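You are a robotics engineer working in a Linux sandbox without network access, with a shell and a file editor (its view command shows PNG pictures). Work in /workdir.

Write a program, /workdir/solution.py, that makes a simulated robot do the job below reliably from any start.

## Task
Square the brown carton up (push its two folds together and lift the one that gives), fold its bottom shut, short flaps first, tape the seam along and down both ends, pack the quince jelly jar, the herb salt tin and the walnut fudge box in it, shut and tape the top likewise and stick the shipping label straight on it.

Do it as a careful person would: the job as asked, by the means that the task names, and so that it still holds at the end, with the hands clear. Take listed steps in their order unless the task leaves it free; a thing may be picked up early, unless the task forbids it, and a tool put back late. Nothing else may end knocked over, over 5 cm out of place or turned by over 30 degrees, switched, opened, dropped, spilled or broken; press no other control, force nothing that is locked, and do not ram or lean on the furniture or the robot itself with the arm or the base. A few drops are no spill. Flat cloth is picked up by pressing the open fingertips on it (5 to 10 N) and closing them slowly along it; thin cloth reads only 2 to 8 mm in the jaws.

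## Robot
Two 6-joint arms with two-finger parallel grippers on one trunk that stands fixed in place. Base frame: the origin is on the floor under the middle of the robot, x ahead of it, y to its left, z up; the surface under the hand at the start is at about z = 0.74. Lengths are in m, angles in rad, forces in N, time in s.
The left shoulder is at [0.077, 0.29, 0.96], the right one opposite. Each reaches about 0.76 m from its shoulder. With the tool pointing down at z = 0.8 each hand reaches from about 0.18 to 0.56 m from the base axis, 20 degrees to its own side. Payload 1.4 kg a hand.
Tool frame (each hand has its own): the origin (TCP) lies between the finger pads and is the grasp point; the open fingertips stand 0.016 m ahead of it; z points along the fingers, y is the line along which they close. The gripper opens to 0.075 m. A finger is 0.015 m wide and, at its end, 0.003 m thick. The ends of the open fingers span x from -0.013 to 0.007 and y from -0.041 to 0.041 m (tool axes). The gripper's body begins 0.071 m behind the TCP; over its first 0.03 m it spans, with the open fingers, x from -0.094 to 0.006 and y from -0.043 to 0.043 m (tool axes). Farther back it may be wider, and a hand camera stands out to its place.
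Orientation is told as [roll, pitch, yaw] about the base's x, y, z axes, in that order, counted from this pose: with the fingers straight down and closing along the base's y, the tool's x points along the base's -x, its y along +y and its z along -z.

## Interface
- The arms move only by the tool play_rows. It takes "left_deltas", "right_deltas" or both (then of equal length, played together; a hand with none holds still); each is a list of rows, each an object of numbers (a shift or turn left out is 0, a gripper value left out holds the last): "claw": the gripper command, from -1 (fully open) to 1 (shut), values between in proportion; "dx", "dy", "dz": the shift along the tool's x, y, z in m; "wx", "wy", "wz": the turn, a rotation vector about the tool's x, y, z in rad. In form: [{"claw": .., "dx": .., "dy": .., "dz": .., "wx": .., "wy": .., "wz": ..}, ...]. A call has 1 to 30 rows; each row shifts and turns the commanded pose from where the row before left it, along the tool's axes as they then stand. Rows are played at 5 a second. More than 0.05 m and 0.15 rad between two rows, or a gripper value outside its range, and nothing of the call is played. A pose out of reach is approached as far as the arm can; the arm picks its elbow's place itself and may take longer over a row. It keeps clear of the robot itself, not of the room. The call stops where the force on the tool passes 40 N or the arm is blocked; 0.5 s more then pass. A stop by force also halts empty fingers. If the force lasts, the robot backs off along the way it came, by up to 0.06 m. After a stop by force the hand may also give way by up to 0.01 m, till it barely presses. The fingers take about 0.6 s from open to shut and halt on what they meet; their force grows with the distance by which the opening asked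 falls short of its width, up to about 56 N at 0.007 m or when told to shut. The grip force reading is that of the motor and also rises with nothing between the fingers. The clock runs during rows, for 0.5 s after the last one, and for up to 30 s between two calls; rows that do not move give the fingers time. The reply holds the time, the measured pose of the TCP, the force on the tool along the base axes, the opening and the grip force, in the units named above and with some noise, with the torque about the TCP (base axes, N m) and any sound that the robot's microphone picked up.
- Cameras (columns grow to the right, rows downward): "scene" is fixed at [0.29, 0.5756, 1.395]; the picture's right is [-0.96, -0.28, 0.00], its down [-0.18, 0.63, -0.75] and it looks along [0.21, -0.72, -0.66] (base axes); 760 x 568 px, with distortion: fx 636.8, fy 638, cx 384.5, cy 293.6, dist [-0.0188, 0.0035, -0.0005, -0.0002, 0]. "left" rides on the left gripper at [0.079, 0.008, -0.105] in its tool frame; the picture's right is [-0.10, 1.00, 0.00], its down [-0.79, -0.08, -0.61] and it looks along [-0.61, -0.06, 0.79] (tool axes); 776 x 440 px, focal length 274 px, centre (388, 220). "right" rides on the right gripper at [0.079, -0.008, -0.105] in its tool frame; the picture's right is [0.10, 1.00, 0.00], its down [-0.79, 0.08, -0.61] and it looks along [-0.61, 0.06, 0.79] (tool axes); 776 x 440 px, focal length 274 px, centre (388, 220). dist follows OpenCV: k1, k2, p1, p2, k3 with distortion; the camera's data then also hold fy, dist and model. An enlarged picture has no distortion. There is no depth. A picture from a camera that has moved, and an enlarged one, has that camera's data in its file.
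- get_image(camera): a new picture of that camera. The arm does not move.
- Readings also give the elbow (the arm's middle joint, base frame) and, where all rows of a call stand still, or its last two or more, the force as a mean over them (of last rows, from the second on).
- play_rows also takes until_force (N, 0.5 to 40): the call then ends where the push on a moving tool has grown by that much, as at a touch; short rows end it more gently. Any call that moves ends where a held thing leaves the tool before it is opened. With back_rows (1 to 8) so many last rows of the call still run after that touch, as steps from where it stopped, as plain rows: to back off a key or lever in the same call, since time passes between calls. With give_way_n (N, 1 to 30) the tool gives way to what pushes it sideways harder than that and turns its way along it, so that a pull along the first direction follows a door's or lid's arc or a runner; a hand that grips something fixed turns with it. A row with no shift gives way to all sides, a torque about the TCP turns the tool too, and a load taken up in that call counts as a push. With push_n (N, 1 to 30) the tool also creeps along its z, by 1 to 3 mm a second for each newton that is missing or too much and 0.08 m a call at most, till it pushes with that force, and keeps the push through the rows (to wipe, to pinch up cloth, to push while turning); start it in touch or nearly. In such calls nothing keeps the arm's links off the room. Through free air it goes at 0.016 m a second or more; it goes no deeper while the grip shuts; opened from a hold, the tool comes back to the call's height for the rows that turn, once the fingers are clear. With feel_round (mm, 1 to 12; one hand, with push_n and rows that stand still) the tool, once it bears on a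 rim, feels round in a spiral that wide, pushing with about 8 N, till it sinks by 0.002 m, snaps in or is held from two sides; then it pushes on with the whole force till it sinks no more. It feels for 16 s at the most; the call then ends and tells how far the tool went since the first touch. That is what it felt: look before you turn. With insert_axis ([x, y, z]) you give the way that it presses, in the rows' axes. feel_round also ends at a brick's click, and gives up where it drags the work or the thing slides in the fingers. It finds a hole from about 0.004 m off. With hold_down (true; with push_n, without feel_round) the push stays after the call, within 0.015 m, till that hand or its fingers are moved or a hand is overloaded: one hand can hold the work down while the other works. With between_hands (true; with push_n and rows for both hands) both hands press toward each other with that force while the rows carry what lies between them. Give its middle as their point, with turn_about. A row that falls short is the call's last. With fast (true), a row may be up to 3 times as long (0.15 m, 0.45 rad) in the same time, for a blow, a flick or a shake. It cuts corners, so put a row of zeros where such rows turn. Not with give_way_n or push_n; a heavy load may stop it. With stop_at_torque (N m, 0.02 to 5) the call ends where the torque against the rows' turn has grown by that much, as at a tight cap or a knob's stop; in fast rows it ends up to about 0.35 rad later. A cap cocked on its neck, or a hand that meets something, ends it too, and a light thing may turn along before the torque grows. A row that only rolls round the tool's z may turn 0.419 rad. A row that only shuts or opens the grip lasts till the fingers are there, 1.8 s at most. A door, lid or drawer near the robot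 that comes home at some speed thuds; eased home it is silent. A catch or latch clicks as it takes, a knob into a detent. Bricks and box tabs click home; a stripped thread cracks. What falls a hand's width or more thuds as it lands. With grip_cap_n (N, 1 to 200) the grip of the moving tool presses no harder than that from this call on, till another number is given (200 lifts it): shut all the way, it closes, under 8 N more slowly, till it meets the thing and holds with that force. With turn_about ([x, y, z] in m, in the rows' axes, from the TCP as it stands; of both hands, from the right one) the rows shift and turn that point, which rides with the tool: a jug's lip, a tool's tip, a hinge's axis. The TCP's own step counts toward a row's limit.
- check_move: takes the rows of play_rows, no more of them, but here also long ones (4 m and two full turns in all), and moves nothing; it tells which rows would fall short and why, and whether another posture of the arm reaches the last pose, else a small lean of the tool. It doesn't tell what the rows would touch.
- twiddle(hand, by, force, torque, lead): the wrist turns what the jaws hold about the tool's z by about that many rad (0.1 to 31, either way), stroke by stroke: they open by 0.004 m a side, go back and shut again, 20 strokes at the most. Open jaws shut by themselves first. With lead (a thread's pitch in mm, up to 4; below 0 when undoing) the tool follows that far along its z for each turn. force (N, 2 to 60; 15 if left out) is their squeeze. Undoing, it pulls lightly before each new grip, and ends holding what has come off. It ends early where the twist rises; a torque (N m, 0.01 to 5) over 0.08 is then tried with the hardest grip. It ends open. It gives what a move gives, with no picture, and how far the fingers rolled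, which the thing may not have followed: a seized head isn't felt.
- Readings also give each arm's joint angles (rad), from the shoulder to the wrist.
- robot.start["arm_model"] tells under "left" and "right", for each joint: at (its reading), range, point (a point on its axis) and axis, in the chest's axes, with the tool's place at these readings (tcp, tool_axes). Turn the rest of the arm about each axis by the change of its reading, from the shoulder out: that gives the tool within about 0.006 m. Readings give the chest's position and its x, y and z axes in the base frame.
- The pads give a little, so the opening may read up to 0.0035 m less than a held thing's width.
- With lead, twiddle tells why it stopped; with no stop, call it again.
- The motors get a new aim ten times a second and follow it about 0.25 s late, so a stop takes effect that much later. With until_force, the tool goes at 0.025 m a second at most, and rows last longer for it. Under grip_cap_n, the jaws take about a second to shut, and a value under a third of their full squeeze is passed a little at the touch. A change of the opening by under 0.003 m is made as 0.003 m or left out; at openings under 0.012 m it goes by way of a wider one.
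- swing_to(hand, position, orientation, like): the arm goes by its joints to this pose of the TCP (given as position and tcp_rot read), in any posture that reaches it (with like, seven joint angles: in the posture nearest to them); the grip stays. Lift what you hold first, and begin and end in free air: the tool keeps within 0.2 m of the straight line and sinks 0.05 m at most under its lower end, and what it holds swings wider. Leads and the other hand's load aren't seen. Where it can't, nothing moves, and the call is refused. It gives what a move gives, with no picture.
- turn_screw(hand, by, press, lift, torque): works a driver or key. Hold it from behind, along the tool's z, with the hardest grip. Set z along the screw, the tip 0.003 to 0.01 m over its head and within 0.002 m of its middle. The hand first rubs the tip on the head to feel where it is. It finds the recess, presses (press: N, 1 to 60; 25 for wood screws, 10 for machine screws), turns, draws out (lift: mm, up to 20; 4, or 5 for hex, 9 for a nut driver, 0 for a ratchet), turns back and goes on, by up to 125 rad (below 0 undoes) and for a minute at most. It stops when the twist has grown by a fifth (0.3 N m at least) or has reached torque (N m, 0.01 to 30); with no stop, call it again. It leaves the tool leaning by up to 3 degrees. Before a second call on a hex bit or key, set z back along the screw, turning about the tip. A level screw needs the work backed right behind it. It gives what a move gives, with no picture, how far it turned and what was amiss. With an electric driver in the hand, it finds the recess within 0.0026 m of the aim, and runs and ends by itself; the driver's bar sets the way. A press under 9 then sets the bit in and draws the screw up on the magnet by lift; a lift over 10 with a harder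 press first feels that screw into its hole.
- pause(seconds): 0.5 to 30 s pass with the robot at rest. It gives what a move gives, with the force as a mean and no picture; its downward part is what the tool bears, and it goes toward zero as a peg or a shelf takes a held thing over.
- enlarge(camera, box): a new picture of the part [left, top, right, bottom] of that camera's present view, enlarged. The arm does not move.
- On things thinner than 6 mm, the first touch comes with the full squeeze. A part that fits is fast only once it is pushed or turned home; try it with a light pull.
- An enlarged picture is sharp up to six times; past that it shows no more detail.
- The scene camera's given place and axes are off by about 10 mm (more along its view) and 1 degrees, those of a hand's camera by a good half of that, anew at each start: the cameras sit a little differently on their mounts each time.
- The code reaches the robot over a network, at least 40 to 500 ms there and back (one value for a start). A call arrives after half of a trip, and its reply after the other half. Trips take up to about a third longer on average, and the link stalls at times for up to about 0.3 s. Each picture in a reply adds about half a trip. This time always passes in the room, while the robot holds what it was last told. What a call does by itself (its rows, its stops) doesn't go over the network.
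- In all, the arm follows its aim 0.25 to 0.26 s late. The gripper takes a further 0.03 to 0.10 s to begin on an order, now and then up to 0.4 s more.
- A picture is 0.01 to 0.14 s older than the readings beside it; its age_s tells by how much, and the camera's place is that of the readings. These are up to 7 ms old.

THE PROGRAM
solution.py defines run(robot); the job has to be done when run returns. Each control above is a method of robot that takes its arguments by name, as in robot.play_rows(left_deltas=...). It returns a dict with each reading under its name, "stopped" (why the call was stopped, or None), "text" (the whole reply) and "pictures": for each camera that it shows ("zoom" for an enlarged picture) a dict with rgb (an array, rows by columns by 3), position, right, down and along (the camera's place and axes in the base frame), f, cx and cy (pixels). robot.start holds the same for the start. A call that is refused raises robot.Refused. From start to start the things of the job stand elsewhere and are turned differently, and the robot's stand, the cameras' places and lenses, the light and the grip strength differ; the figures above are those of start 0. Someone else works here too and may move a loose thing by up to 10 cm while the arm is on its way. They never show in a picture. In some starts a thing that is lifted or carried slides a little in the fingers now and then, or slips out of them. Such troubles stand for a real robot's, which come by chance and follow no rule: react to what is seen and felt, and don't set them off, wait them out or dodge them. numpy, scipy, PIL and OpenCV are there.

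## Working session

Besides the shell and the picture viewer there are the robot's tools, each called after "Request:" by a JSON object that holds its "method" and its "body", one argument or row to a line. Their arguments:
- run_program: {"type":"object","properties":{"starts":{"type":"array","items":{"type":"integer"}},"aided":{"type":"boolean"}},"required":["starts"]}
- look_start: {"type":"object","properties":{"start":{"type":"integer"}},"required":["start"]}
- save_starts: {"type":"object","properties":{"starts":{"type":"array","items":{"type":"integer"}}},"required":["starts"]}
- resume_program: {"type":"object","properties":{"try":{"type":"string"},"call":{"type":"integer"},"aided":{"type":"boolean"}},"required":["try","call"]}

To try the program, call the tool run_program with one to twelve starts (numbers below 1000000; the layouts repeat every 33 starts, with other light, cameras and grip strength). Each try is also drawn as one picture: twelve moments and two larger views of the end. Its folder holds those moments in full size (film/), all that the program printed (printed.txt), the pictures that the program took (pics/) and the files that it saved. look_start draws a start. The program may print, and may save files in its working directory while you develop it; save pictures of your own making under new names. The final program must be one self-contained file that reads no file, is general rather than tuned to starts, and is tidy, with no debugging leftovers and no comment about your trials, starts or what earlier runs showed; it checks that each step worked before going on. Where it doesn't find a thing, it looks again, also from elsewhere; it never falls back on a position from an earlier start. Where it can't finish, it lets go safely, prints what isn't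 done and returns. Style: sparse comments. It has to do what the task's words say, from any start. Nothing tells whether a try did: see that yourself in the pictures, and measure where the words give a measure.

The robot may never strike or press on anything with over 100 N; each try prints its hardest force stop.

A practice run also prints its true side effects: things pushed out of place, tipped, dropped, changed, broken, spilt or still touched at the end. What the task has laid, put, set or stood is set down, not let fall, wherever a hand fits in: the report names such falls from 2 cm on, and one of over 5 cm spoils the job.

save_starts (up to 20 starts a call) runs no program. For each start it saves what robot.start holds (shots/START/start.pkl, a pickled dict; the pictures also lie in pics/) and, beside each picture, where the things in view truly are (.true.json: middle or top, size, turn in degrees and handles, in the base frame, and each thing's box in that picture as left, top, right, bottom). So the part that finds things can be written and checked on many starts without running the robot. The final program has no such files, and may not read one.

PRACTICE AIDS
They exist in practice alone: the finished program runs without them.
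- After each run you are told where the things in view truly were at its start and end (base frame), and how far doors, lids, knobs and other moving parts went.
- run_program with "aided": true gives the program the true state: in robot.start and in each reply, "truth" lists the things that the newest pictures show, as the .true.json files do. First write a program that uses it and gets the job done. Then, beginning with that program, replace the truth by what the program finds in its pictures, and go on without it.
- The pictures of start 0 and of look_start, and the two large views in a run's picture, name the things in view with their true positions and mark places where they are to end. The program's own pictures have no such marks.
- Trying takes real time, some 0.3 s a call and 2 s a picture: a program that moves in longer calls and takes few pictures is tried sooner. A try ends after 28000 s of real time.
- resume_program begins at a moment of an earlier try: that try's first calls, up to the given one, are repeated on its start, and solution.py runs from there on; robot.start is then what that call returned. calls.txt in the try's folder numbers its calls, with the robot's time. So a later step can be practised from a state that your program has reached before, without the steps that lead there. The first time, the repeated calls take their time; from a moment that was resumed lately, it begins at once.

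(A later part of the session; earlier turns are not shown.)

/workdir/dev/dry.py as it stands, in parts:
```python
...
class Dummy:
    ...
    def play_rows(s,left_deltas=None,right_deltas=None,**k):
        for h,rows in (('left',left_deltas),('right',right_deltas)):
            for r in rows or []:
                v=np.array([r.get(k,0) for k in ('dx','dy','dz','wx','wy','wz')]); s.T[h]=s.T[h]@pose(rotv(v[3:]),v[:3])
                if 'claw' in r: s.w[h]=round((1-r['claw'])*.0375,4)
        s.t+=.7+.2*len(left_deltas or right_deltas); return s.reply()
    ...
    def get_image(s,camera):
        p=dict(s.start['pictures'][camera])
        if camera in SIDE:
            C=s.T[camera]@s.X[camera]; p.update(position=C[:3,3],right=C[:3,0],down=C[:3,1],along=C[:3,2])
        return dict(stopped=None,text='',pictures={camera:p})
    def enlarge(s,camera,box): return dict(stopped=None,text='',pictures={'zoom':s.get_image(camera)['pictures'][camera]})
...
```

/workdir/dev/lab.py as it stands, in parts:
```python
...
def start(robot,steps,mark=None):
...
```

```bash
cd /workdir; cat src/c_rig.py; cat src/d_things.py
```

```text
# ---------------------------------------------------------------- moving

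FRICTION = np.array([.006, .005, .007, .01, .012, .012])
BEARING = np.array([1, 2.7, 2.2, 1, 1, 1])
PLAY = np.array([.003, .0025, .0015, .0015, .002, .002])
FLEX, HAND_WEIGHT, HAND_CENTRE = 0.1, 12.0, np.array([-.035, 0, -.1])


def timed(poses, step, turn):
    """Poses along a path, one a row, with a gentle start and end."""
    ends = np.r_[0, np.cumsum([max(d / step, a / turn, 1e-6) for d, a in map(gap, poses, poses[1:])])]
    for n in range(1, 999):
        k = np.arange(n)
        speed = np.minimum(1, np.minimum((k + 1) / 2, (n - k) ** 1.5 / 8))
        if speed.sum() >= ends[-1] or (n >= 3 and ends[-1] < 0.3):
            break
    places = np.interp(np.cumsum(speed) / speed.sum() * ends[-1], ends, np.arange(len(ends)))
    pieces = np.minimum(places.astype(int), len(poses) - 2)
    return [between(poses[i], poses[i + 1], t - i) for i, t in zip(pieces, places)]


class Arm(Limb):
    """One arm: turns wanted true poses and pushes into rows, allowing for offsets, friction and give."""

    def __init__(self, hand, reading):
        super().__init__(hand)
        self.point, self.mount, self.lag = TIP, np.eye(4), np.zeros(6)
        self.note(reading)
        self.carry()
        self.jaws = self.width
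        self.lens = inv(self.read) @ camera_pose(reading['pictures'][hand])
        self.sync()

    def note(self, reading):
        roll, pitch, yaw = reading[self.hand + '_tcp_rot']
        self.read = pose(rz(yaw) @ ry(pitch) @ rx(roll) @ DOWN, reading[self.hand + '_position'])
        self.width = reading[self.hand + '_width']

    def sync(self):
        self.trim, self.push = np.zeros(6), np.zeros(3)
        self.command, self.aim, self.doubt = self.read, self.now(), 1.0

    def state(self):
        return self.command, self.aim, self.lag, self.trim, self.push

    def restore(self, state):
        self.command, self.aim, self.lag, self.trim, self.push = state

    def realign(self):
        """After a free move, corrects the running sum of the rows by where the arm has come to rest."""
        if not self.weight:
            q = ik(self.hand, self.read)[0]
            self.command, self.doubt = between(self.command, fk(self.hand, q + self.drag(q)), self.doubt), 0.3

    def carry(self, points=(), weight=0.0, centre=TIP, held=None):
        """Notes a load: its shape and weight, and in held its name and the tool's pose on it."""
        self.load, self.weight, self.centre, self.held = np.reshape(points, (-1, 3)), weight, centre, held
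        self.held_width = self.width

    def lost_load(self):
        return self.held is not None and self.width < self.held_width - 0.012

    def points(self):
        return np.vstack([hand_points(self.jaws), self.load])

    def give(self, q, push):
        """How far the motors yield to the push and the load."""
        return leaning(self.hand, q, push, self.point) + leaning(self.hand, q, EZ * self.weight, self.centre) - 2 * q

    def own(self, q):
        return leaning(self.hand, q, EZ * HAND_WEIGHT, HAND_CENTRE) - q

    def slack(self, q, push):
        """How far the motors stand from the links."""
        return FLEX * (self.give(q, push) + self.own(q)) + self.lag * PLAY - self.offsets

    def drag(self, q):
        """How far friction and weight keep the motors from their command."""
        own = self.own(q)
        return self.lag * (FRICTION + 0.11 * np.abs(own * BEARING + self.give(q, self.push))) + 0.06 * own

    def joints(self):
        q = ik(self.hand, self.read)[0]
        return q - self.slack(q, self.push)

    def now(self):
        return self.tool(self.joints())

    def asked(self, T, push):
        """The angles to ask for, so that the tool stands at T and pushes so."""
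        q = self.angles(T)
        return q + self.give(q, push) + self.slack(q, push)

    def row(self, T):
        q = self.angles(T)
        step = q - self.angles(self.aim)
        self.aim = T
        self.lag = np.clip(self.lag + step / 0.002, -1, 1)
        self.trim = self.trim * np.exp(-np.abs(step) / 0.05)
        D = inv(self.command) @ fk(self.hand, self.asked(T, self.push) + self.drag(q) + self.trim)
        v = np.r_[D[:3, 3], logr(D[:3, :3])]
        v /= max(1, np.linalg.norm(v[:3]) / 0.0499, np.linalg.norm(v[3:]) / 0.1499)
        self.command = nudge(self.command, v)
        return dict(zip(('dx', 'dy', 'dz', 'wx', 'wy', 'wz'), map(float, v)))


class Rig:
    """Both arms, and the solids that they have to keep clear of."""

    def __init__(self, robot):
        self.robot = robot
        self.arms = {hand: Arm(hand, robot.start) for hand in HANDS}
        self.things, self.sounds = {}, []
        self.scene, self.scene_fix = robot.start['pictures']['scene'], np.eye(4)

    def __getitem__(self, hand):
        return self.arms[hand]

    def call(self, name, **arguments):
        reply = getattr(self.robot, name)(**arguments)
        if 'left_position' in reply:
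            for arm in self.arms.values():
                arm.note(reply)
        self.sounds += re.findall(r'\b(?:rip|snap)\b', reply['text'])
        return reply

    def solids(self, hand=None, without=(), **more):
        """All known solids; with a hand, those of the other arm too."""
        solids = dict(FIXTURES)
        for thing, parts in {**self.things, **more}.items():
            if thing not in without:
                solids.update({f'{thing} {name}': part for name, part in parts.items()})
        if hand:
            other = self[other_of(hand)]
            solids.update(arm_solids(other.hand, other.angles(other.aim), other.jaws, other.footing))
            solids.update(told(arm_solids(other.hand, ik(other.hand, other.command)[0], other.jaws)))
            if len(other.load):
                solids['load'] = box(other.aim, other.load.min(0), other.load.max(0))
        return solids

    def view(self, camera, around=None, margin=0.002):
        """A new picture. That of the scene is enlarged to the part that holds the given points."""
        if camera == 'scene':
            size = np.array(self.scene['rgb'].shape[1::-1])
            middle, half = size / 2, size / 2
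            if around is not None:
                Y = apply(inv(self.scene_fix @ camera_pose(self.scene)), around)
                pixels = Y[:, :2] / Y[:, 2:] * self.scene['f'] + [self.scene['cx'], self.scene['cy']]
                half = half * np.clip((np.ptp(pixels, axis=0) / size).max(), 0.25, 1)
                middle = np.clip((pixels.min(0) + pixels.max(0)) / 2, half, size - half)
            corners = [int(v) for v in np.r_[middle - half, middle + half]]
            data = self.call('enlarge', camera=camera, box=corners)['pictures']['zoom']
            T = self.scene_fix @ camera_pose(data)
        else:
            data, arm = self.call('get_image', camera=camera)['pictures'][camera], self[camera]
            arm.read = camera_pose(data) @ inv(arm.lens)
            T = arm.now() @ arm.mount @ arm.lens
        return View(camera, data, T, self.blockers(T[:3, 3], margin))

    def blockers(self, eye, margin=0.002):
        """The solids of the robot that may stand in a camera's way."""
        solids = []
        for hand, arm in self.arms.items():
            body = arm_solids(hand, arm.joints(), arm.width, arm.footing, np.linspace(.016, -.06, 12))
            solids += grown(body, margin).values()
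            if len(arm.load):
                solids.append(box(arm.now(), arm.load.min(0), arm.load.max(0)))
        return [solid for solid in solids if distance(solid, eye) > 0.012]

    def play(self, paths, jaws=None, pushes=None, late=False, **options):
        """Follows a pose a row with each hand, while its push goes over to the one given."""
        count = max(map(len, paths.values()))
        pushes = {hand: push if np.ndim(push) == 2 else np.linspace(self[hand].push, push, count + 1)[1:]
                  for hand, push in (pushes or {}).items()}
        for hand, path in paths.items():
            need(self[hand].solve(np.array(path))[1].min() > -0.02, f'the {hand} hand cannot reach')
        jaws = {hand: np.atleast_1d(widths) for hand, widths in (jaws or {}).items()}
        for hand, widths in jaws.items():
            self[hand].jaws = widths[-1]
        first = 0
        while first < count:
            rows, states = {hand + '_deltas': [] for hand in paths}, [{hand: self[hand].state() for hand in paths}]
            for i in range(first, min(count, first + 30)):
                for hand, path in paths.items():
                    arm = self[hand]
                    if hand in pushes:
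                        arm.push = pushes[hand][min(i, len(pushes[hand]) - 1)]
                    row = arm.row(path[min(i, len(path) - 1)])
                    if hand in jaws and (not late or i >= len(path) - 4):
                        row['claw'] = float(np.clip(1 - 2 * jaws[hand][min(i, len(jaws[hand]) - 1)] / OPEN, -1, 1))
                    rows[hand + '_deltas'].append(row)
                states.append({hand: self[hand].state() for hand in paths})
            reply = self.call('play_rows', **rows, **options)
            if reply['stopped']:
                first += self.stopped(reply['stopped'], states, jaws)
                count = max(count, first + 2)
            else:
                first += self.played(reply['text'], states)
            need(not any(arm.lost_load() for arm in self.arms.values()), 'a thing slipped out of the fingers')

    def played(self, text, states):
        """How many rows were played: one that falls short is the last, and it may only do so by a little."""
        shorts = re.findall(r'(\w+) hand out of reach.*?row (\d+).*?short by ([\d.]+) m and ([\d.]+) rad', text)
        row = min((int(found[1]) for found in shorts), default=len(states) - 1)
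        for hand, state in states[row].items():
            self[hand].restore(state)
        for hand, _, *short in shorts:
            arm, before, short = self[hand], states[row - 1][hand][0], np.array(short, float)
            missed = short @ [1, .1] / (np.dot(gap(arm.command, before), [1, .1]) + 1e-9)
            arm.command = between(arm.command, before, min(1, missed))
            if (short > [0.025, 0.14]).any():
                arm.aim = arm.now()
                raise Failed(f'the {hand} hand fell short')
        return row

    def stopped(self, reason, states, jaws):
        """The row to go on from, if all that stopped the call was that something touched by both fingers left them."""
        found = re.search(r'row (\d+) \((\w+) hand\): the held thing left', reason)
        if found and not any(self[hand].push.any() for hand in HANDS if hand not in states[0]):
            arm, row = self[found[2]], int(found[1])
            if not len(arm.load) and (arm.hand in jaws or arm.jaws > 0.001):
                for hand, state in states[row].items():
                    self[hand].restore((self[hand].read, *state[1:]))
                return row
        for arm in self.arms.values():
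            arm.sync()
        raise Failed(f'the arm was stopped ({reason})')

    def move(self, step=0.035, turn=0.11, jaws=None, pushes=None, **goals):
        """Straight moves through the given pose or poses of each hand."""
        paths = {hand: timed([self[hand].aim, *np.reshape(goal, (-1, 4, 4))], step, turn)
                 for hand, goal in goals.items()}
        self.play(paths, jaws, pushes)

    def together(self, goals, step=0.015, turn=0.09, jaws=None, pushes=None):
        """Like move, with the fingertips of both hands passing their poses at the same times."""
        ways = {hand: [T @ shift(TIP) for T in (self[hand].aim, *np.reshape(goal, (-1, 4, 4)))]
                for hand, goal in goals.items()}
        lengths = np.max([[max(d / step, a / turn) for d, a in map(gap, way, way[1:])] for way in ways.values()], 0)
        ends = np.r_[0, np.cumsum(lengths + 1e-6)]
        clock = [T[0, 3] for T in timed([np.eye(4), shift(EX * ends[-1])], 1, 1)]
        places = np.minimum(np.interp(clock, ends, np.arange(len(ends))), len(lengths) - 1e-9)
        self.play({hand: [between(way[int(t)], way[int(t) + 1], t % 1) @ shift(-TIP) for t in places]
                   for hand, way in ways.items()}, jaws, pushes)

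    def press(self, rows=4, **pushes):
        self.play({hand: [self[hand].aim] * rows for hand in pushes}, pushes=pushes)

    def grip(self, hand, width, rows=1, **options):
        self.play({hand: [self[hand].aim] * rows}, {hand: width}, **options)

    def path_to(self, hand, goal, jaws, solids):
        arm = self[hand]
        q, margin = arm.solve(goal)
        need(margin > 0, f'the {hand} hand cannot reach')
        points = np.vstack([arm.points(), hand_points(jaws)[:2 * len(FINGER)]])
        corners = route(arm, arm.angles(arm.aim), q, points, solids)
        need(corners, f'no free way for the {hand} hand')
        steps = [a + (b - a) * t for a, b in zip(corners, corners[1:]) for t in np.arange(12) / 12]
        return timed(list(arm.tool(np.array(steps + [q]))), 0.042, 0.13)

    def travel(self, jaws=None, without=(), **goals):
        """Takes the hands to their goals round all that is known, together where that is safe."""
        jaws = jaws or {}
        if len(goals) == 2:
            paths = {hand: self.path_to(hand, goal, jaws.get(hand, self[hand].jaws), self.solids(None, without))
                     for hand, goal in goals.items()}
            if self.apart(paths):
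                self.sweep(paths, jaws)
                return
        for hand, goal in goals.items():
            path = self.path_to(hand, goal, jaws.get(hand, self[hand].jaws), self.solids(hand, without))
            self.sweep({hand: path}, jaws)

    def sweep(self, paths, jaws):
        self.play(paths, {hand: jaws[hand] for hand in paths if hand in jaws}, dict.fromkeys(paths, 0 * EZ), late=True)
        for hand, path in paths.items():
            if len(path) > 4 and gap(self[hand].now(), self[hand].aim)[0] < 0.03:
                self[hand].realign()

    def apart(self, paths):
        arm = self['right']
        for i in range(max(map(len, paths.values()))):
            left, right = (paths[hand][min(i, len(paths[hand]) - 1)] for hand in HANDS)
            if arm.clearance(arm.angles(right)[None], arm.points(), self['left'].solids(left, OPEN))[0] < 0.025:
                return False
        return True

    def settle(self, *hands, tries=3, within=0.0022):
        """Takes out what friction has left of the way to the aim."""
        need(max(gap(self[h].now(), self[h].aim)[0] for h in hands) < 0.025, 'a hand is held up')
        for _ in range(tries):
            off = [h for h in hands if (np.array(gap(self[h].now(), self[h].aim)) > [within, 0.015]).any()]
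            for arm in map(self.arms.get, off):
                miss = arm.angles(arm.aim) - arm.joints()
                onward = np.sign(miss) * arm.lag > 0.9
                large = np.abs(miss) > np.where(onward, 0.003, 0.004)
                arm.trim = np.where(large, np.where(onward, arm.trim + 0.65 * miss, -0.3 * miss), arm.trim)
                arm.lag = np.where(large, np.sign(miss), arm.lag)
            if off:
                self.play({hand: [self[hand].aim] * 2 for hand in off})


def other_of(hand):
    return 'left' if hand == 'right' else 'right'
# ---------------------------------------------------------------- the things

LONG, SHORT, CARD, FLAP = 0.21, 0.145, 0.0035, 0.0735
CREASE = {'front': 0.053, 'right': 0.049, 'back': 0.053, 'left': 0.049}
ENDS = {'bottom': -1, 'top': 1}
LID = 0.053 + CARD / 2
FRONT, BACK = ('front', 'bottom'), ('back', 'bottom')
SHORTS = (('right', 'bottom'), ('left', 'bottom'))


class Carton:
    """Frame: middle of the front wall's outside; x to the right wall, y to the top, z to the back wall."""

    def __init__(self, frame, angle, flaps=None):
        self.frame, self.angle, self.flaps = frame, angle, dict(flaps or {})

    def but(self, frame=None, angle=None, flaps=None):
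        return Carton(self.frame if frame is None else frame, self.angle if angle is None else angle,
                      {**self.flaps, **(flaps or {})})

    def wall(self, name):
        """Frame on the inside of a wall, at the fold where it begins (x along it, z inward), and its length."""
        turn, x, up, length = {'front': (0, -1, 0, LONG), 'right': (self.angle, 1, 0, SHORT),
                               'back': (np.pi, 1, 1, LONG), 'left': (np.pi + self.angle, -1, 1, SHORT)}[name]
        fold = np.array([x * LONG / 2, 0, CARD]) + up * SHORT * ry(-self.angle)[:, 0]
        return self.frame @ pose(ry(-turn), fold), length

    def flap(self, name, end, angle=None):
        """Frame in the middle of a flap's crease: y toward its free edge, z to its inner side."""
        W, length = self.wall(name)
        angle = self.flaps.get((name, end), 0) if angle is None else angle
        return W @ pose(rz(np.pi * (end == 'bottom')) @ rx(angle), [length / 2, ENDS[end] * CREASE[name], -CARD / 2])

    def panels(self):
        """Name, frame and two opposite corners of each piece of card."""
        for name, half in CREASE.items():
            W, length = self.wall(name)
            yield name, W, [0, -half, -CARD], [length, half, 0]
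            for end in ENDS:
                yield (name, end), self.flap(name, end), [CARD - length / 2, 0, -CARD / 2], \
                    [length / 2 - CARD, FLAP, CARD / 2]

    def solids(self, without=()):
        return {str(name): box(T, lo, hi) for name, T, lo, hi in self.panels() if name not in without}

    def points(self):
        return np.vstack([apply(T, shell(lo, [*hi[:2], lo[2]], 0.035)) for _, T, lo, hi in self.panels()])

    def resting(self):
        return self.but(raised(self.frame, TABLE - self.points()[:, 2].min()))

    def upright(self):
        """Whether it stands on a shut end."""
        return self.flaps.get(('front', 'top')) == np.pi / 2

    def middle(self):
        return apply(self.frame, EZ * CARD + SHORT / 2 * ry(-self.angle)[:, 0])

    def lid(self):
        """Frame on the shut 'bottom': x along the seam to the right wall, y to the back wall, z outward."""
        return pose(self.frame[:3, :3] @ rx(np.pi / 2), self.middle() - self.frame[:3, 1] * LID)

    def folded(self, front, back, short=None):
        """The same carton with its 'bottom' flaps folded by so many degrees."""
        shorts = {} if short is None else dict.fromkeys(SHORTS, rad(short))
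        return self.but(flaps={FRONT: rad(front), BACK: rad(back), **shorts})


def standing(x, y, yaw, angle=np.pi / 2, upright=False):
    """The carton on end. Its upper end is called 'bottom'; the lower one is shut once it is turned for packing."""
    c = Carton(pose(rz(yaw) @ rx(-np.pi / 2)), angle, {(name, 'top'): upright * np.pi / 2 for name in CREASE})
    return c.but(shift([x, y, TABLE + (LID if upright else CREASE['front'] + FLAP)] - c.middle()) @ c.frame)


GOODS = {'box': (.11, .05, .036), 'jar': (.054, .054, .075), 'tin': (.052, .052, .06)}
ROLLER = np.array([.1415, -.0505, .029])
LABEL, LABEL_HEIGHT = np.array([0.1, 0.064]), 0.075


def solids_of(name, T):
    """The solids of a loose thing that stands at T; those of the label are its stand's."""
    if name == 'gun':
        return {'roll': cylinder(T @ shift([.037, .0075, 0]), .0545, 0, .058),
                'roller': cylinder(T @ shift(ROLLER * [1, 1, 0]), .012, 0, .056),
                'blade': box(T, [.09, -.045, 0], [.135, -.022, .056]),
                'handle': box(T, [-.1535, -.028, .014], [-.03, -.006, .044])}
    if name == 'label':
        return {'post': box(T, [-.004, -.024, 0], [.07, .024, .074]),
                'plate': box(T, [-.022, -.021, .068], [.065, .021, .074]),
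                'foot': box(T, [-.0225, -.045, 0], [.0825, .045, .017])}
    x, y, z = GOODS[name]
    return {'': box(T, [-x / 2, -y / 2, 0], [x / 2, y / 2, z]) if name == 'box' else cylinder(T, x / 2, 0, z)}


def points_of(name):
    if name == 'gun':
        return np.vstack([rings([.037, .0075], .0545, (0, .029, .058), 16), rings(ROLLER, .012, (0, .029, .056), 8),
                          shell([-.1535, -.028, .014], [-.03, -.006, .044], .025)])
    x, y, z = GOODS[name]
    return shell([-x / 2, -y / 2, 0], [x / 2, y / 2, z], .02) if name == 'box' else rings([0, 0], x / 2, (0, z / 2, z))
```

```bash
cd /workdir; cat > solution.py <<'EOF'
def run(robot):
    print(robot.start['text'])
    for k in range(6):
        r = robot.play_rows(left_deltas=[{'claw': -0.6 + 0.08 * k}] * 2, grip_cap_n=25)
        print(r['text'].split('\n')[0], r['left_width'], r['left_grip_force'], r['left_position'], r['left_force'])
        z = robot.enlarge(camera='scene', box=[200, 150, 400, 300])
        print([t for t in z['truth'] if 'jar' in t['name']])
        robot.get_image(camera='left')
EOF
cat runs/090_start115/pics/091_zoom.json | head -30; cat tmp/lab_solution.py
```

```text
{"position": [0.136, -1.0085, 1.6516], "right": [0.9204, -0.3911, 0.0], "down": [-0.2698, -0.6349, -0.724], "along": [0.2831, 0.6663, -0.6898], "f": 1996.4, "cx": 572.1, "cy": 460.2, "age_s": 0.046}import sys; sys.path.insert(0,'/workdir/dev')
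from lab import *
def run(robot): start(robot,range(11))
```

Request:
{"method": "resume_program", "body": {
  "try": "090_start115",
  "call": 67,
  "aided": true
}}

```text
start 115: the program ran to its end; ended at 150 s after 18 calls; force stops 0; side effects: none; picture: runs/091_start115/film.png
truly, at the start (base frame, m): brown carton middle [0.504, -0.198, 0.742], turned -99.0 degrees; quince jelly jar middle [0.449, 0.02, 0.777], turned -95.0 degrees; brown carton inside top [0.458, -0.191, 0.816], turned -99.0 degrees; herb salt tin middle [0.415, 0.137, 0.77], turned -98.0 degrees; walnut fudge box middle [0.325, 0.097, 0.758], turned 109.0 degrees; shipping label middle [0.553, 0.039, 0.815], turned -109.0 degrees; brown carton left bottom flap middle [0.424, -0.153, 0.748], turned to 0.0 degrees (shut 90.0, open 0.0); brown carton front bottom flap middle [0.415, -0.185, 0.742], turned to 0.0 degrees (shut 90.0, open 0.0); brown carton back bottom flap middle [0.394, -0.328, 0.751], turned to 0.0 degrees (shut 90.0, open 0.0); brown carton left wall middle [0.509, -0.166, 0.748], turned to 2.0 degrees (shut 90.0, open 0.0); brown carton right bottom flap middle [0.393, -0.361, 0.744], turned to -0.0 degrees (shut 90.0, open 0.0); brown carton back wall middle [0.483, -0.342, 0.751], turned to 178.0 degrees (shut 90.0, open 0.0); brown carton right wall middle [0.478, -0.374, 0.744], turned to 2.0 degrees (shut 90.0, open 0.0); brown carton left top flap middle [0.594, -0.179, 0.748], turned to 0.0 degrees (shut 90.0, open 0.0); brown carton front top flap middle [0.593, -0.212, 0.742], turned to 0.0 degrees (shut 90.0, open 0.0); label stand middle [0.581, 0.03, 0.777], turned -109.0 degrees
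truly, at the end (base frame, m): brown carton middle [0.504, -0.198, 0.742], turned -99.0 degrees; quince jelly jar middle [0.373, -0.043, 0.767], turned -58.0 degrees; brown carton inside top [0.458, -0.191, 0.816], turned -99.0 degrees; herb salt tin middle [0.415, 0.137, 0.77], turned -98.0 degrees; walnut fudge box middle [0.325, 0.097, 0.758], turned 109.0 degrees; shipping label middle [0.553, 0.039, 0.815], turned -109.0 degrees; red tape gun middle [0.321, -0.517, 0.769], turned 11.0 degrees; label stand middle [0.581, 0.03, 0.777], turned -109.0 degrees; brown carton left bottom flap middle [0.424, -0.153, 0.748], turned to 0.0 degrees (shut 90.0, open 0.0); brown carton left wall middle [0.509, -0.166, 0.748], turned to 2.0 degrees (shut 90.0, open 0.0); brown carton front bottom flap middle [0.415, -0.185, 0.742], turned to 0.0 degrees (shut 90.0, open 0.0); brown carton right bottom flap middle [0.393, -0.361, 0.744], turned to -0.0 degrees (shut 90.0, open 0.0); brown carton left top flap middle [0.594, -0.179, 0.748], turned to 0.0 degrees (shut 90.0, open 0.0); brown carton back bottom flap middle [0.394, -0.328, 0.751], turned to 0.0 degrees (shut 90.0, open 0.0); brown carton right wall middle [0.478, -0.374, 0.744], turned to 2.0 degrees (shut 90.0, open 0.0); brown carton front top flap middle [0.593, -0.212, 0.742], turned to 0.0 degrees (shut 90.0, open 0.0)
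truly, parts that move: brown carton left bottom flap turns from 90 (shut) to 0 (open) degrees: 0 at the start, 0 to 0 on the way, 0 at the end; brown carton front bottom flap turns from 90 (shut) to 0 (open) degrees: 0 at the start, 0 to 0 on the way, 0 at the end; brown carton back bottom flap turns from 90 (shut) to 0 (open) degrees: 0 at the start, 0 to 0 on the way, 0 at the end; brown carton left wall turns from 90 (shut) to 0 (open) degrees: 2 at the start, 2 to 2 on the way, 2 at the end; brown carton right bottom flap turns from 90 (shut) to 0 (open) degrees: -0 at the start, -0 to -0 on the way, -0 at the end; brown carton back wall turns from 90 (shut) to 0 (open) degrees: 178 at the start, 178 to 178 on the way, 178 at the end; brown carton right wall turns from 90 (shut) to 0 (open) degrees: 2 at the start, 2 to 2 on the way, 2 at the end; brown carton left top flap turns from 90 (shut) to 0 (open) degrees: 0 at the start, 0 to 0 on the way, 0 at the end
time: 141.9
left_position: [0.4425, 0.0217, 0.8119]
left_tcp_rot: [0.026, -0.255, -0.21]
left_force: [1.8, -0.9, -2.0]
left_moment: [-0.01, -0.06, 0.03]
left_width: 0.075
left_grip_force: 0.0
left_joint angles: [0.637, 0.855, 0.0, 1.267, 0.798, 1.698, 0.415]
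left_elbow: [0.236, 0.1699, 1.133]
right_position: [0.265, -0.5445, 0.8297]
right_tcp_rot: [-0.021, -0.347, 0.204]
right_force: [0.3, 0.8, -2.1]
right_moment: [-0.04, -0.06, 0.01]
right_width: 0.0549
right_grip_force: 0.1
right_joint angles: [-0.911, 0.258, 0.0, 2.149, 0.559, 1.271, -1.086]
right_elbow: [0.1129, -0.3689, 1.215]
left joints allow a turn about the tool's z of: [2.443, -1.571]
chest position: [0.0001, -0.0, 0.9602]
chest axes: [[1.0, 0.0, 0.0], [0.0, 1.0, 0.0], [0.0, 0.0, 1.0]]
time: 143.4 0.0601 0.0 [0.4429, 0.0218, 0.8125] [1.5, -1.1, -2.1]
[{'name': 'quince jelly jar', 'centre': [0.373, -0.043, 0.767], 'size': [0.054, 0.054, 0.075], 'yaw': -58.0, 'tilt': 90, 'foot_top_z': [0.735, 0.799]}]
time: 144.8 0.0569 0.1 [0.4419, 0.0225, 0.8126] [1.5, -0.8, -1.5]
[{'name': 'quince jelly jar', 'centre': [0.373, -0.043, 0.767], 'size': [0.054, 0.054, 0.075], 'yaw': -58.0, 'tilt': 90, 'foot_top_z': [0.735, 0.799]}]
time: 146.1 0.054 0.0 [0.4419, 0.0223, 0.8128] [-0.5, -0.1, -2.4]
[{'name': 'quince jelly jar', 'centre': [0.373, -0.043, 0.767], 'size': [0.054, 0.054, 0.075], 'yaw': -58.0, 'tilt': 90, 'foot_top_z': [0.735, 0.799]}]
time: 147.4 0.051 0.0 [0.4421, 0.0222, 0.8131] [-0.4, -0.2, -2.9]
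[{'name': 'quince jelly jar', 'centre': [0.373, -0.043, 0.767], 'size': [0.054, 0.054, 0.075], 'yaw': -58.0, 'tilt': 90, 'foot_top_z': [0.735, 0.799]}]
time: 148.7 0.048 0.1 [0.4421, 0.0219, 0.8133] [2.7, -1.2, -2.0]
[{'name': 'quince jelly jar', 'centre': [0.373, -0.043, 0.767], 'size': [0.054, 0.054, 0.075], 'yaw': -58.0, 'tilt': 90, 'foot_top_z': [0.735, 0.799]}]
time: 150.1 0.045 0.1 [0.4422, 0.0217, 0.8135] [2.9, -1.1, -2.4]
[{'name': 'quince jelly jar', 'centre': [0.373, -0.043, 0.767], 'size': [0.054, 0.054, 0.075], 'yaw': -58.0, 'tilt': 90, 'foot_top_z': [0.735, 0.799]}]
```

```bash
cd /workdir; cat > solution.py <<'EOF'
def run(robot):
    def look():
        z = robot.enlarge(camera='scene', box=[380, 200, 620, 380])
        print([(t['centre'], t['tilt']) for t in z['truth'] if 'jar' in t['name']])
    look()
    for k in range(7):
        r = robot.play_rows(left_deltas=[{'dz': 0.0097, 'dx': 0.0025}])
        print(r['time'], r['left_position'], r['left_force'])
        look()
EOF
```

```text
(no output)
```

Request:
{"method": "resume_program", "body": {
  "try": "090_start115",
  "call": 64,
  "aided": true
}}

```text
start 115: the program ran to its end; ended at 145 s after 15 calls; force stops 0; side effects: none; picture: runs/092_start115/film.png
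truly, at the start (base frame, m): brown carton middle [0.504, -0.198, 0.742], turned -99.0 degrees; quince jelly jar middle [0.449, 0.02, 0.777], turned -95.0 degrees; brown carton inside top [0.458, -0.191, 0.816], turned -99.0 degrees; herb salt tin middle [0.415, 0.137, 0.77], turned -98.0 degrees; walnut fudge box middle [0.325, 0.097, 0.758], turned 109.0 degrees; shipping label middle [0.553, 0.039, 0.815], turned -109.0 degrees; brown carton left bottom flap middle [0.424, -0.153, 0.748], turned to 0.0 degrees (shut 90.0, open 0.0); brown carton front bottom flap middle [0.415, -0.185, 0.742], turned to 0.0 degrees (shut 90.0, open 0.0); brown carton back bottom flap middle [0.394, -0.328, 0.751], turned to 0.0 degrees (shut 90.0, open 0.0); brown carton left wall middle [0.509, -0.166, 0.748], turned to 2.0 degrees (shut 90.0, open 0.0); brown carton right bottom flap middle [0.393, -0.361, 0.744], turned to -0.0 degrees (shut 90.0, open 0.0); brown carton back wall middle [0.483, -0.342, 0.751], turned to 178.0 degrees (shut 90.0, open 0.0); brown carton right wall middle [0.478, -0.374, 0.744], turned to 2.0 degrees (shut 90.0, open 0.0); brown carton left top flap middle [0.594, -0.179, 0.748], turned to 0.0 degrees (shut 90.0, open 0.0); brown carton front top flap middle [0.593, -0.212, 0.742], turned to 0.0 degrees (shut 90.0, open 0.0); label stand middle [0.581, 0.03, 0.777], turned -109.0 degrees
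truly, at the end (base frame, m): brown carton middle [0.504, -0.198, 0.742], turned -99.0 degrees; quince jelly jar middle [0.368, -0.033, 0.777], turned -93.0 degrees; brown carton inside top [0.458, -0.191, 0.816], turned -99.0 degrees; herb salt tin middle [0.415, 0.137, 0.77], turned -98.0 degrees; walnut fudge box middle [0.325, 0.097, 0.758], turned 109.0 degrees; shipping label middle [0.553, 0.039, 0.815], turned -109.0 degrees; red tape gun middle [0.321, -0.517, 0.769], turned 11.0 degrees; label stand middle [0.581, 0.03, 0.777], turned -109.0 degrees; brown carton left bottom flap middle [0.424, -0.153, 0.748], turned to 0.0 degrees (shut 90.0, open 0.0); brown carton left wall middle [0.509, -0.166, 0.748], turned to 2.0 degrees (shut 90.0, open 0.0); brown carton front bottom flap middle [0.415, -0.185, 0.742], turned to 0.0 degrees (shut 90.0, open 0.0); brown carton right bottom flap middle [0.393, -0.361, 0.744], turned to -0.0 degrees (shut 90.0, open 0.0); brown carton left top flap middle [0.594, -0.179, 0.748], turned to 0.0 degrees (shut 90.0, open 0.0); brown carton back bottom flap middle [0.394, -0.328, 0.751], turned to 0.0 degrees (shut 90.0, open 0.0); brown carton front top flap middle [0.593, -0.212, 0.742], turned to 0.0 degrees (shut 90.0, open 0.0); brown carton right wall middle [0.478, -0.374, 0.744], turned to 2.0 degrees (shut 90.0, open 0.0)
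truly, parts that move: brown carton left bottom flap turns from 90 (shut) to 0 (open) degrees: 0 at the start, 0 to 0 on the way, 0 at the end; brown carton front bottom flap turns from 90 (shut) to 0 (open) degrees: 0 at the start, 0 to 0 on the way, 0 at the end; brown carton back bottom flap turns from 90 (shut) to 0 (open) degrees: 0 at the start, 0 to 0 on the way, 0 at the end; brown carton left wall turns from 90 (shut) to 0 (open) degrees: 2 at the start, 2 to 2 on the way, 2 at the end; brown carton right bottom flap turns from 90 (shut) to 0 (open) degrees: -0 at the start, -0 to -0 on the way, -0 at the end; brown carton back wall turns from 90 (shut) to 0 (open) degrees: 178 at the start, 178 to 178 on the way, 178 at the end; brown carton right wall turns from 90 (shut) to 0 (open) degrees: 2 at the start, 2 to 2 on the way, 2 at the end; brown carton left top flap turns from 90 (shut) to 0 (open) degrees: 0 at the start, 0 to 0 on the way, 0 at the end
[([0.449, 0.02, 0.777], 0)]
138.8 [0.4417, 0.0228, 0.8676] [-1.3, 1.3, 0.9]
[([0.449, 0.02, 0.777], 0)]
139.7 [0.445, 0.02, 0.8616] [0.5, 0.7, 1.9]
[([0.428, 0.006, 0.777], 0)]
140.7 [0.4445, 0.0204, 0.8512] [1.4, 0.5, 0.9]
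[([0.368, -0.033, 0.777], 0)]
141.6 [0.4451, 0.02, 0.8423] [1.2, 0.2, 1.4]
[([0.368, -0.033, 0.777], 0)]
142.6 [0.4452, 0.0199, 0.8313] [1.4, 0.4, 1.1]
[([0.368, -0.033, 0.777], 0)]
143.5 [0.4467, 0.019, 0.8222] [0.2, 0.2, 1.5]
[([0.368, -0.033, 0.777], 0)]
144.5 [0.446, 0.0197, 0.8111] [0.4, -0.1, 1.2]
[([0.368, -0.033, 0.777], 0)]
```

```bash
cd /workdir; cat src/b_arm.py; cat tmp/p5.py; cat tmp/p1.py; grep -n "def variants" -A14 src/a_geom.py
```

```text
# ---------------------------------------------------------------- the arms

LOW = np.array([-2.583, -1.536, 0.035, -1.536, 0.035, -2.059])
HIGH = np.array([3.019, 2.059, 3.054, 1.536, 3.107, 2.059])
STIFFNESS = np.array([80, 80, 80, 10, 10, 10.0])
UPPER, FORE, BEND, WRIST = 0.264, 0.2523, 0.2402, 0.0737
FLANGE = np.array([0.0442, 0.0, 0.1665])
DOWN = np.diag([-1.0, 1.0, -1.0])
TIP = np.array([0.003, 0.0, 0.016])
OPEN = 0.075
LINK_POINTS = (np.linspace(.55, 1, 4), [1], np.linspace(.16, 1, 6), [.5, 1], [1])


def base_of(hand):
    return np.array([0.06, -0.3 * SIDE[hand], 0.96])


def chain(hand, q):
    """Tool pose, points along the arm from the shoulder to the wrist's motor, and the elbow's two sides."""
    s = SIDE[hand]
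    q = np.moveaxis(q, -1, 0)
    H = rz(s * q[0])
    shoulder = base_of(hand) + H[..., 0] * 0.02
    elbow = shoulder + (H @ ry(q[1]))[..., 2] * UPPER
    wrist = elbow + (H @ ry(q[1] + q[2] - BEND))[..., 2] * FORE
    F = H @ ry(q[1] + q[2] + q[3])
    end = wrist + F[..., 2] * WRIST
    R = F @ rx(s * (q[4] - np.pi / 2)) @ rz(s * q[5])
    forearm = elbow - (H @ ry(q[1] + q[2]))[..., 0] * FORE * np.sin(BEND)
    joints = (shoulder, elbow, forearm, wrist, end, end - F[..., 0] * 0.058)
    return pose(R, end + R @ FLANGE), joints, (elbow - H[..., 1] * 0.028, elbow + H[..., 1] * 0.028)


def fk(hand, q):
    return chain(hand, q)[0]


def ik(hand, T):
    """Joint angles, and how far they stay from their limits."""
    s, R = SIDE[hand], T[..., :3, :3]
    d = T[..., :3, 3] - R @ FLANGE - base_of(hand)
    swing = np.arctan2(d[..., 1], d[..., 0])
    Q = rz(-swing) @ R
    yaw = np.arcsin(np.clip(-Q[..., 1, 2], -1, 1))
    pitch = wrap(np.arctan2(Q[..., 0, 2], Q[..., 2, 2]) - 2.3) + 2.3
    M = rx(-yaw) @ ry(-pitch) @ Q
    r = np.hypot(d[..., 0], d[..., 1]) - 0.02 - WRIST * np.sin(pitch)
    z = d[..., 2] - WRIST * np.cos(pitch)
    span = np.hypot(r, z)
    bend = np.arccos(np.clip((span ** 2 - UPPER ** 2 - FORE ** 2) / (2 * UPPER * FORE), -1, 1))
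    lean = np.arctan2(r, z) - np.arctan2(FORE * np.sin(bend), UPPER + FORE * np.cos(bend))
    q = np.stack([s * swing, lean, bend + BEND, pitch - lean - bend - BEND, s * yaw + np.pi / 2,
                  s * np.arctan2(M[..., 1, 0], M[..., 0, 0])], -1)
    return q, np.minimum(np.minimum(q - LOW, HIGH - q).min(-1), (UPPER + FORE - span) * 10)


def levers(hand, q, point):
    """How a point of the tool moves with each joint."""
    P = apply(fk(hand, q[..., None, :] + np.r_[np.zeros((1, 6)), np.eye(6)] * 1e-6), point)
    return (P[..., 1:, :] - P[..., :1, :]) / 1e-6


def leaning(hand, q, push, point=TIP):
    """The angles that have to be asked of the soft joints for a push at q."""
    return q + levers(hand, q, point) @ push / STIFFNESS


# Sections of a finger: z, least x and thickness.
SECTIONS = np.array([[.016, -.002, .003], [0, -.018, .005], [-.02, -.038, .012], [-.037, -.057, .02],
                     [-.052, -.093, .025], [-.066, -.093, .025]])


def finger_points():
    points = []
    for z in (.016, .008, 0, -.008, -.016, -.025, -.034, -.043, -.052, -.064):
        x, thick = (np.interp(-z, -SECTIONS[:, 0], SECTIONS[:, k]) for k in (1, 2))
        points += [[u, y, z] for u in np.linspace(x, .007, 2 + int((.007 - x) / .016)) for y in (0, thick)]
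    return np.array(points)


FINGER = finger_points()
PALM = np.vstack([shell([-.095, -.042, -.086], [.007, .042, -.062], .018),
                  rings([-.044, 0], .029, np.arange(-.1, -.2, -.02), 10),
                  shell([.077, -.019, -.132], [.099, .019, -.11], .02),
                  [[x, 0, -.122] for x in np.arange(-.01, .08, .015)]])
SLAB = box(np.eye(4), [-.3, -.39, .8], [.163, .39, .896])
# The robot refuses a commanded pose that meets its own body; solids called 'told' are held against that pose.
FIXTURES = {'table': box(np.eye(4), [.2, -1, .6], [1.2, 1, TABLE]), 'slab': SLAB, 'told slab': SLAB,
            **{f'told {hand} base': cylinder(shift(base_of(hand)), .065, -.07, .05) for hand in HANDS}}
REST = {'left': fk('left', np.array([.3, -.75, 1.8, 1.3, 1.57, -.3])),
        'right': fk('right', np.array([.15, -.6, 1.85, 1.3, 1.57, .3]))}


def hand_points(width):
    finger = FINGER + EY * width / 2
    return np.vstack([finger, finger * [1, -1, 1], PALM])


def palm_solids(T, face):
    return [box(T, [-.095, -.042, -.086], [.007, .042, face]), box(T, [-.015, -.019, -.132], [.099, .019, -.11]),
            cylinder(T @ shift([-.044, 0, 0]), .03, -.2, -.08)]


def arm_solids(hand, q, width, footing=np.eye(4), cuts=(.016, 0, -.02, -.052)):
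    T, joints, elbow = chain(hand, q)
    T, joints, elbow = footing @ T, apply(footing, joints), apply(footing, elbow)
    solids = [rod(a, b, .042) for a, b in [*zip(joints, joints[1:]), elbow]] + palm_solids(T, cuts[-1])
    for z0, z1 in zip(cuts, cuts[1:]):
        x, thick = (np.interp(-max(z1, z0 - 0.017), -SECTIONS[:, 0], SECTIONS[:, k]) for k in (1, 2))
        solids += [box(T, [x, s * width / 2, z0], [.007, s * (width / 2 + thick), z1]) for s in (-1, 1)]
    return {f'{hand} arm {k}': solid for k, solid in enumerate(solids)}


def told(solids):
    return {'told ' + name: solid for name, solid in solids.items()}


def orientations(count=6000):
    """Rotations spread evenly (a super-Fibonacci spiral)."""
    k = np.arange(count) + 0.5
    r, s = np.sqrt(k / count), np.sqrt(1 - k / count)
    a, b = 2 * np.pi * k / np.sqrt(2), 2 * np.pi * k / 1.533751168755204
    return Rotation.from_quat(np.c_[r * np.sin(a), r * np.cos(a), s * np.sin(b), s * np.cos(b)]).as_matrix()


ORIENTATIONS = orientations()
WOBBLES = np.random.default_rng(0).normal(size=(60, 3))


def variants(R, *turns, weight=0.3):
    """R turned about each of the given axes by up to so many degrees either way, and a cost for each."""
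    options = np.reshape(R, (-1, 3, 3))
    cost = np.zeros(len(options))
    for axis, most in turns:
        angles = rad(np.linspace(-most, most, 1 + 2 * min(7, round(most / 6))))
        options = (rotv(angles[:, None] * unit(axis))[:, None] @ options).reshape(-1, 3, 3)
        cost = np.hypot(weight * angles[:, None] * (45 / most) ** 0.5, cost).ravel()
    return options, cost


class Limb:
    """Plans for one arm. Its links stand off the motors' angles by the offsets, and its base by the footing."""

    def __init__(self, hand):
        self.hand = hand
        self.adjust(np.zeros(6), np.eye(4))

    def adjust(self, offsets, footing):
        self.offsets, self.footing = offsets, footing
        self.low, self.high = LOW + np.maximum(offsets, 0), HIGH + np.minimum(offsets, 0)

    def tool(self, q):
        return self.footing @ fk(self.hand, q)

    def solve(self, T):
        """The links' angles, and how far they and the motors stay from their limits."""
        q, margin = ik(self.hand, inv(self.footing) @ T)
        return q, np.minimum(margin, np.minimum(q - self.low, self.high - q).min(-1))

    def angles(self, T):
        return self.solve(T)[0]

    def within_reach(self, T, margin=0.12):
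        """The pose, with the tool tipped away from the shoulder as far as the wrist needs it."""
        across = unit(np.cross(T[:3, 3] - base_of(self.hand), EZ))
        tipped = pose(rotv(rad(np.arange(0, 60, 2.0))[:, None] * across) @ T[:3, :3], T[:3, 3])
        return tipped[np.argmax(np.minimum(self.solve(tipped)[1], margin))]

    def solids(self, T, width, push=0 * EZ):
        """The arm with its tool at T, as it stands and as it is told to."""
        q = self.angles(T)
        return {**arm_solids(self.hand, q, width, self.footing),
                **told(arm_solids(self.hand, leaning(self.hand, q, push) - self.offsets, width))}

    def clearance(self, q, points, solids, grace=0.0, most=0.03, lean=0.0):
        """Least distance of the arm and of the tool's points from the solids, for each row of q."""
        def away(q, footing, names, most):
            T, joints, elbow = chain(self.hand, q)
            links = [a + (b - a) * t for a, b, span in zip(joints, joints[1:], LINK_POINTS) for t in span]
            T, links, least = footing @ T, apply(footing, np.stack([*elbow, *links], 1)), np.full(len(q), most)
            middle = apply(T, points.mean(0))
            for name in names:
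                if name != f'told {self.hand} base':
                    least = np.minimum(least, distance(solids[name], links).min(1) - .042)
                near = np.flatnonzero(distance(solids[name], middle) < radius + least)
                if len(near):
                    gaps = distance(solids[name], apply(T[near], points)) + grace
                    least[near] = np.minimum(least[near], gaps.min(1))
            return least

        radius = np.linalg.norm(points - points.mean(0), axis=1).max()
        guarded = {name for name in solids if name.startswith('told')}
        refused = away(q + lean - self.offsets, np.eye(4), guarded, most)
        return np.minimum(away(q, self.footing, solids.keys() - guarded, most), (refused + .006) * most / (most + .006))

    def best_of(self, options, stages, points, cost=0.0, room=0.012, grace=0.0):
        """The best way to hold the tool, and its merit (1 at best).

        stages: (frame, solids[, push]); the tool stands at frame @ option in each.
        """
        q, margin = self.solve(np.array([stage[0] for stage in stages])[:, None] @ options)
        lean = np.zeros(q.shape)
        for k, stage in enumerate(stages):
            if len(stage) > 2:
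                lean[k] = leaning(self.hand, q[k], stage[2]) - q[k]
                margin[k] = np.minimum(margin[k], self.solve(self.tool(q[k] + lean[k]))[1] + 0.15)
        reach = np.minimum(margin.min(0) / 0.3, 1)
        reach[np.abs(np.diff(q, axis=0)).max((0, 2), initial=0) > 2.5] = -1
        cost = np.broadcast_to(cost, reach.shape)
        order = np.argsort(cost - reach)
        best = (-np.inf, 0, -9.0)
        for part in np.array_split(order, 1 + len(order) // 24):
            merit = reach[part].copy()
            for k, (_, solids, *_) in enumerate(stages):
                alive = np.flatnonzero((merit - cost[part] > best[0]) & (merit > 0))
                if len(alive):
                    free = self.clearance(q[k, part[alive]], points, solids, grace, room, lean[k, part[alive]])
                    merit[alive] = np.minimum(merit[alive], free / room)
            k = np.argmax(merit - cost[part])
            if merit[k] - cost[part[k]] > best[0]:
                best = (merit[k] - cost[part[k]], part[k], merit[k])
        return best[1], best[2]

    def select(self, what, options, stages, points, cost=0.0, room=0.012):
        k, merit = self.best_of(options, stages, points, cost, room)
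        need(merit > 0.1, f'the {self.hand} hand finds no way to {what}')
        return k

    def choose(self, what, stages, cost):
        """The best way to touch the origins of the stages' frames with the shut fingertips."""
        points, options = hand_points(0), ORIENTATIONS
        grace = np.maximum(0, 0.02 - 0.4 * np.linalg.norm(points - TIP, axis=1))
        for spread in (0.1, 0.04, None):
            options = options[cost(options) < 1]
            holds = pose(options, -options @ TIP)
            k, merit = self.best_of(holds, stages, points, cost(options), 0.02, grace)
            if spread:
                options = options[k] @ rotv(np.r_[np.zeros((1, 3)), WOBBLES * spread])
        need(merit > 0.1, f'the {self.hand} hand finds no way to {what}')
        return holds[k]


def route(arm, start, goal, points, solids, room=0.022):
    """Joint angles that lead from start to goal clear of the solids, or None."""
    ends = np.array([start, goal])
    tight = np.minimum(room, arm.clearance(ends, points, solids) - 0.002)

    def free(a, b):
        q = a + (b - a) * np.linspace(0, 1, 2 + int(np.abs((b - a) * [2, 2, 2, 1, 1, .5]).max() / .05))[1:, None]
        away = np.abs(q[:, None] - ends).max(-1)
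        wanted = np.minimum(room, (tight + 0.04 * np.maximum(away - 0.1, 0)).min(1))
        return (arm.clearance(q, points, solids) >= wanted).all() and arm.tool(q)[:, 0, 3].min() > 0.17

    if free(start, goal):
        return [start, goal]
    random = np.random.default_rng(1)
    trees = [[start], [goal]]
    parents = [[None], [None]]

    def grow(side, target, steps):
        k = int(np.argmin(np.linalg.norm(np.array(trees[side]) - target, axis=1)))
        for _ in range(steps):
            d = target - trees[side][k]
            step = trees[side][k] + d * min(1, 0.3 / max(np.linalg.norm(d), 1e-9))
            if not free(trees[side][k], step):
                break
            trees[side].append(step)
            parents[side].append(k)
            k = len(trees[side]) - 1
            if np.allclose(step, target):
                return k, True
        return k, False

    for turn in range(1500):
        side = turn % 2
        middle = start + (goal - start) * random.random() + [0, -.2, -.1, 0, 0, 0]
        target = np.clip(middle + random.normal(size=6) * min(.7, .25 + turn / 300), arm.low + .12, arm.high - .12)
        target[2] = max(target[2], BEND + 0.35)
        k = grow(side, target, 2)[0]
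        j, met = grow(1 - side, trees[side][k], 20)
        if met:
            halves = []
            for tree, parent, i in zip(trees, parents, (j, k) if side else (k, j)):
                halves.append([])
                while i is not None:
                    halves[-1].append(tree[i])
                    i = parent[i]
            path = halves[0][::-1] + halves[1][1:]
            for _ in range(2):
                short, i = [start], 0
                while i < len(path) - 1:
                    i = next((j for j in range(len(path) - 1, i + 1, -1) if free(path[i], path[j])), i + 1)
                    short.append(path[i])
                path = [a + (b - a) * t for a, b in zip(short, short[1:]) for t in (0, .3, .7)] + [goal]
            return short
    return None
import sys,os; os.environ['DRY']='1'; sys.path.insert(0,'/workdir/dev')
from dry import Dummy
from lab import *
import lab
for n in map(int,sys.argv[1:]):
    g=Lab(Dummy(n)); g.survey(); C=g.carton.frame; t=time.time()
    try: D=flat_goal(g)
    except Failed as e: print(n,e); continue
    pin,pad,m=plan_opening(g,D); s=f"{n} C {mm(C[:2,3])} {deg(heading(C[:3,0])):.0f} move {mm((D-C)[:2,3])} {deg(heading(D[:3,0])-heading(C[:3,0])):.0f} open {m:.2f} pin z {pin[:3,2].round(2)} x {pin[:3,0].round(2)}"
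    d=min(distance(Carton(D,rad(a)).solids()[str(BACK)],apply(D@on_strip(-.121,.004)@pin,beyond_tips(0))).min() for a in range(20,75,2)); s+=f' gap {d*1000:.0f}'
    if sum(gap(C,D))>.001:
        H,m=plan_slide(g,C,D); s+=f" slide {m:.2f} {H['left'][:3,2].round(2)} {H['right'][:3,2].round(2)}"
    print(s,f'{time.time()-t:.0f}s',flush=True)
import sys,os; os.environ['DRY']='1'; sys.path.insert(0,'/workdir/dev')
from dry import Dummy
from lab import *
import lab
def rig(n=3,l=(0,0,0),r=(0,0,0)):
    g=Lab(Dummy(n)); g.survey()
    for h,w in zip(HANDS,(l,r)):
        o=rad(np.r_[0,0,0,w]); g[h].adjust(o,shift(fk(h,PLAIN)[:3,3]-fk(h,PLAIN+o)[:3,3])); g.robot.T[h]=g[h].read=REST[h]; g[h].sync()
    for k in GOODS: g.things.pop(k)
    g.note('gun',planar(.36,-.66,.3)); return g
if __name__=='__main__':
    OPT['why']=.6
    for l in (0,4):
        g=rig(l=(l,0,0)); g.believe(standing(*SPOT[True],upright=True).folded(0,0,80))
        try: bend_front_flap(g)
        except Failed as e: print(e)
    g=rig(l=(7,-3,0),r=(-1,-4,0)); g.believe(standing(*SPOT[False]))
    try: fold_short_flaps(g)
    except Failed as e: print(e)
```

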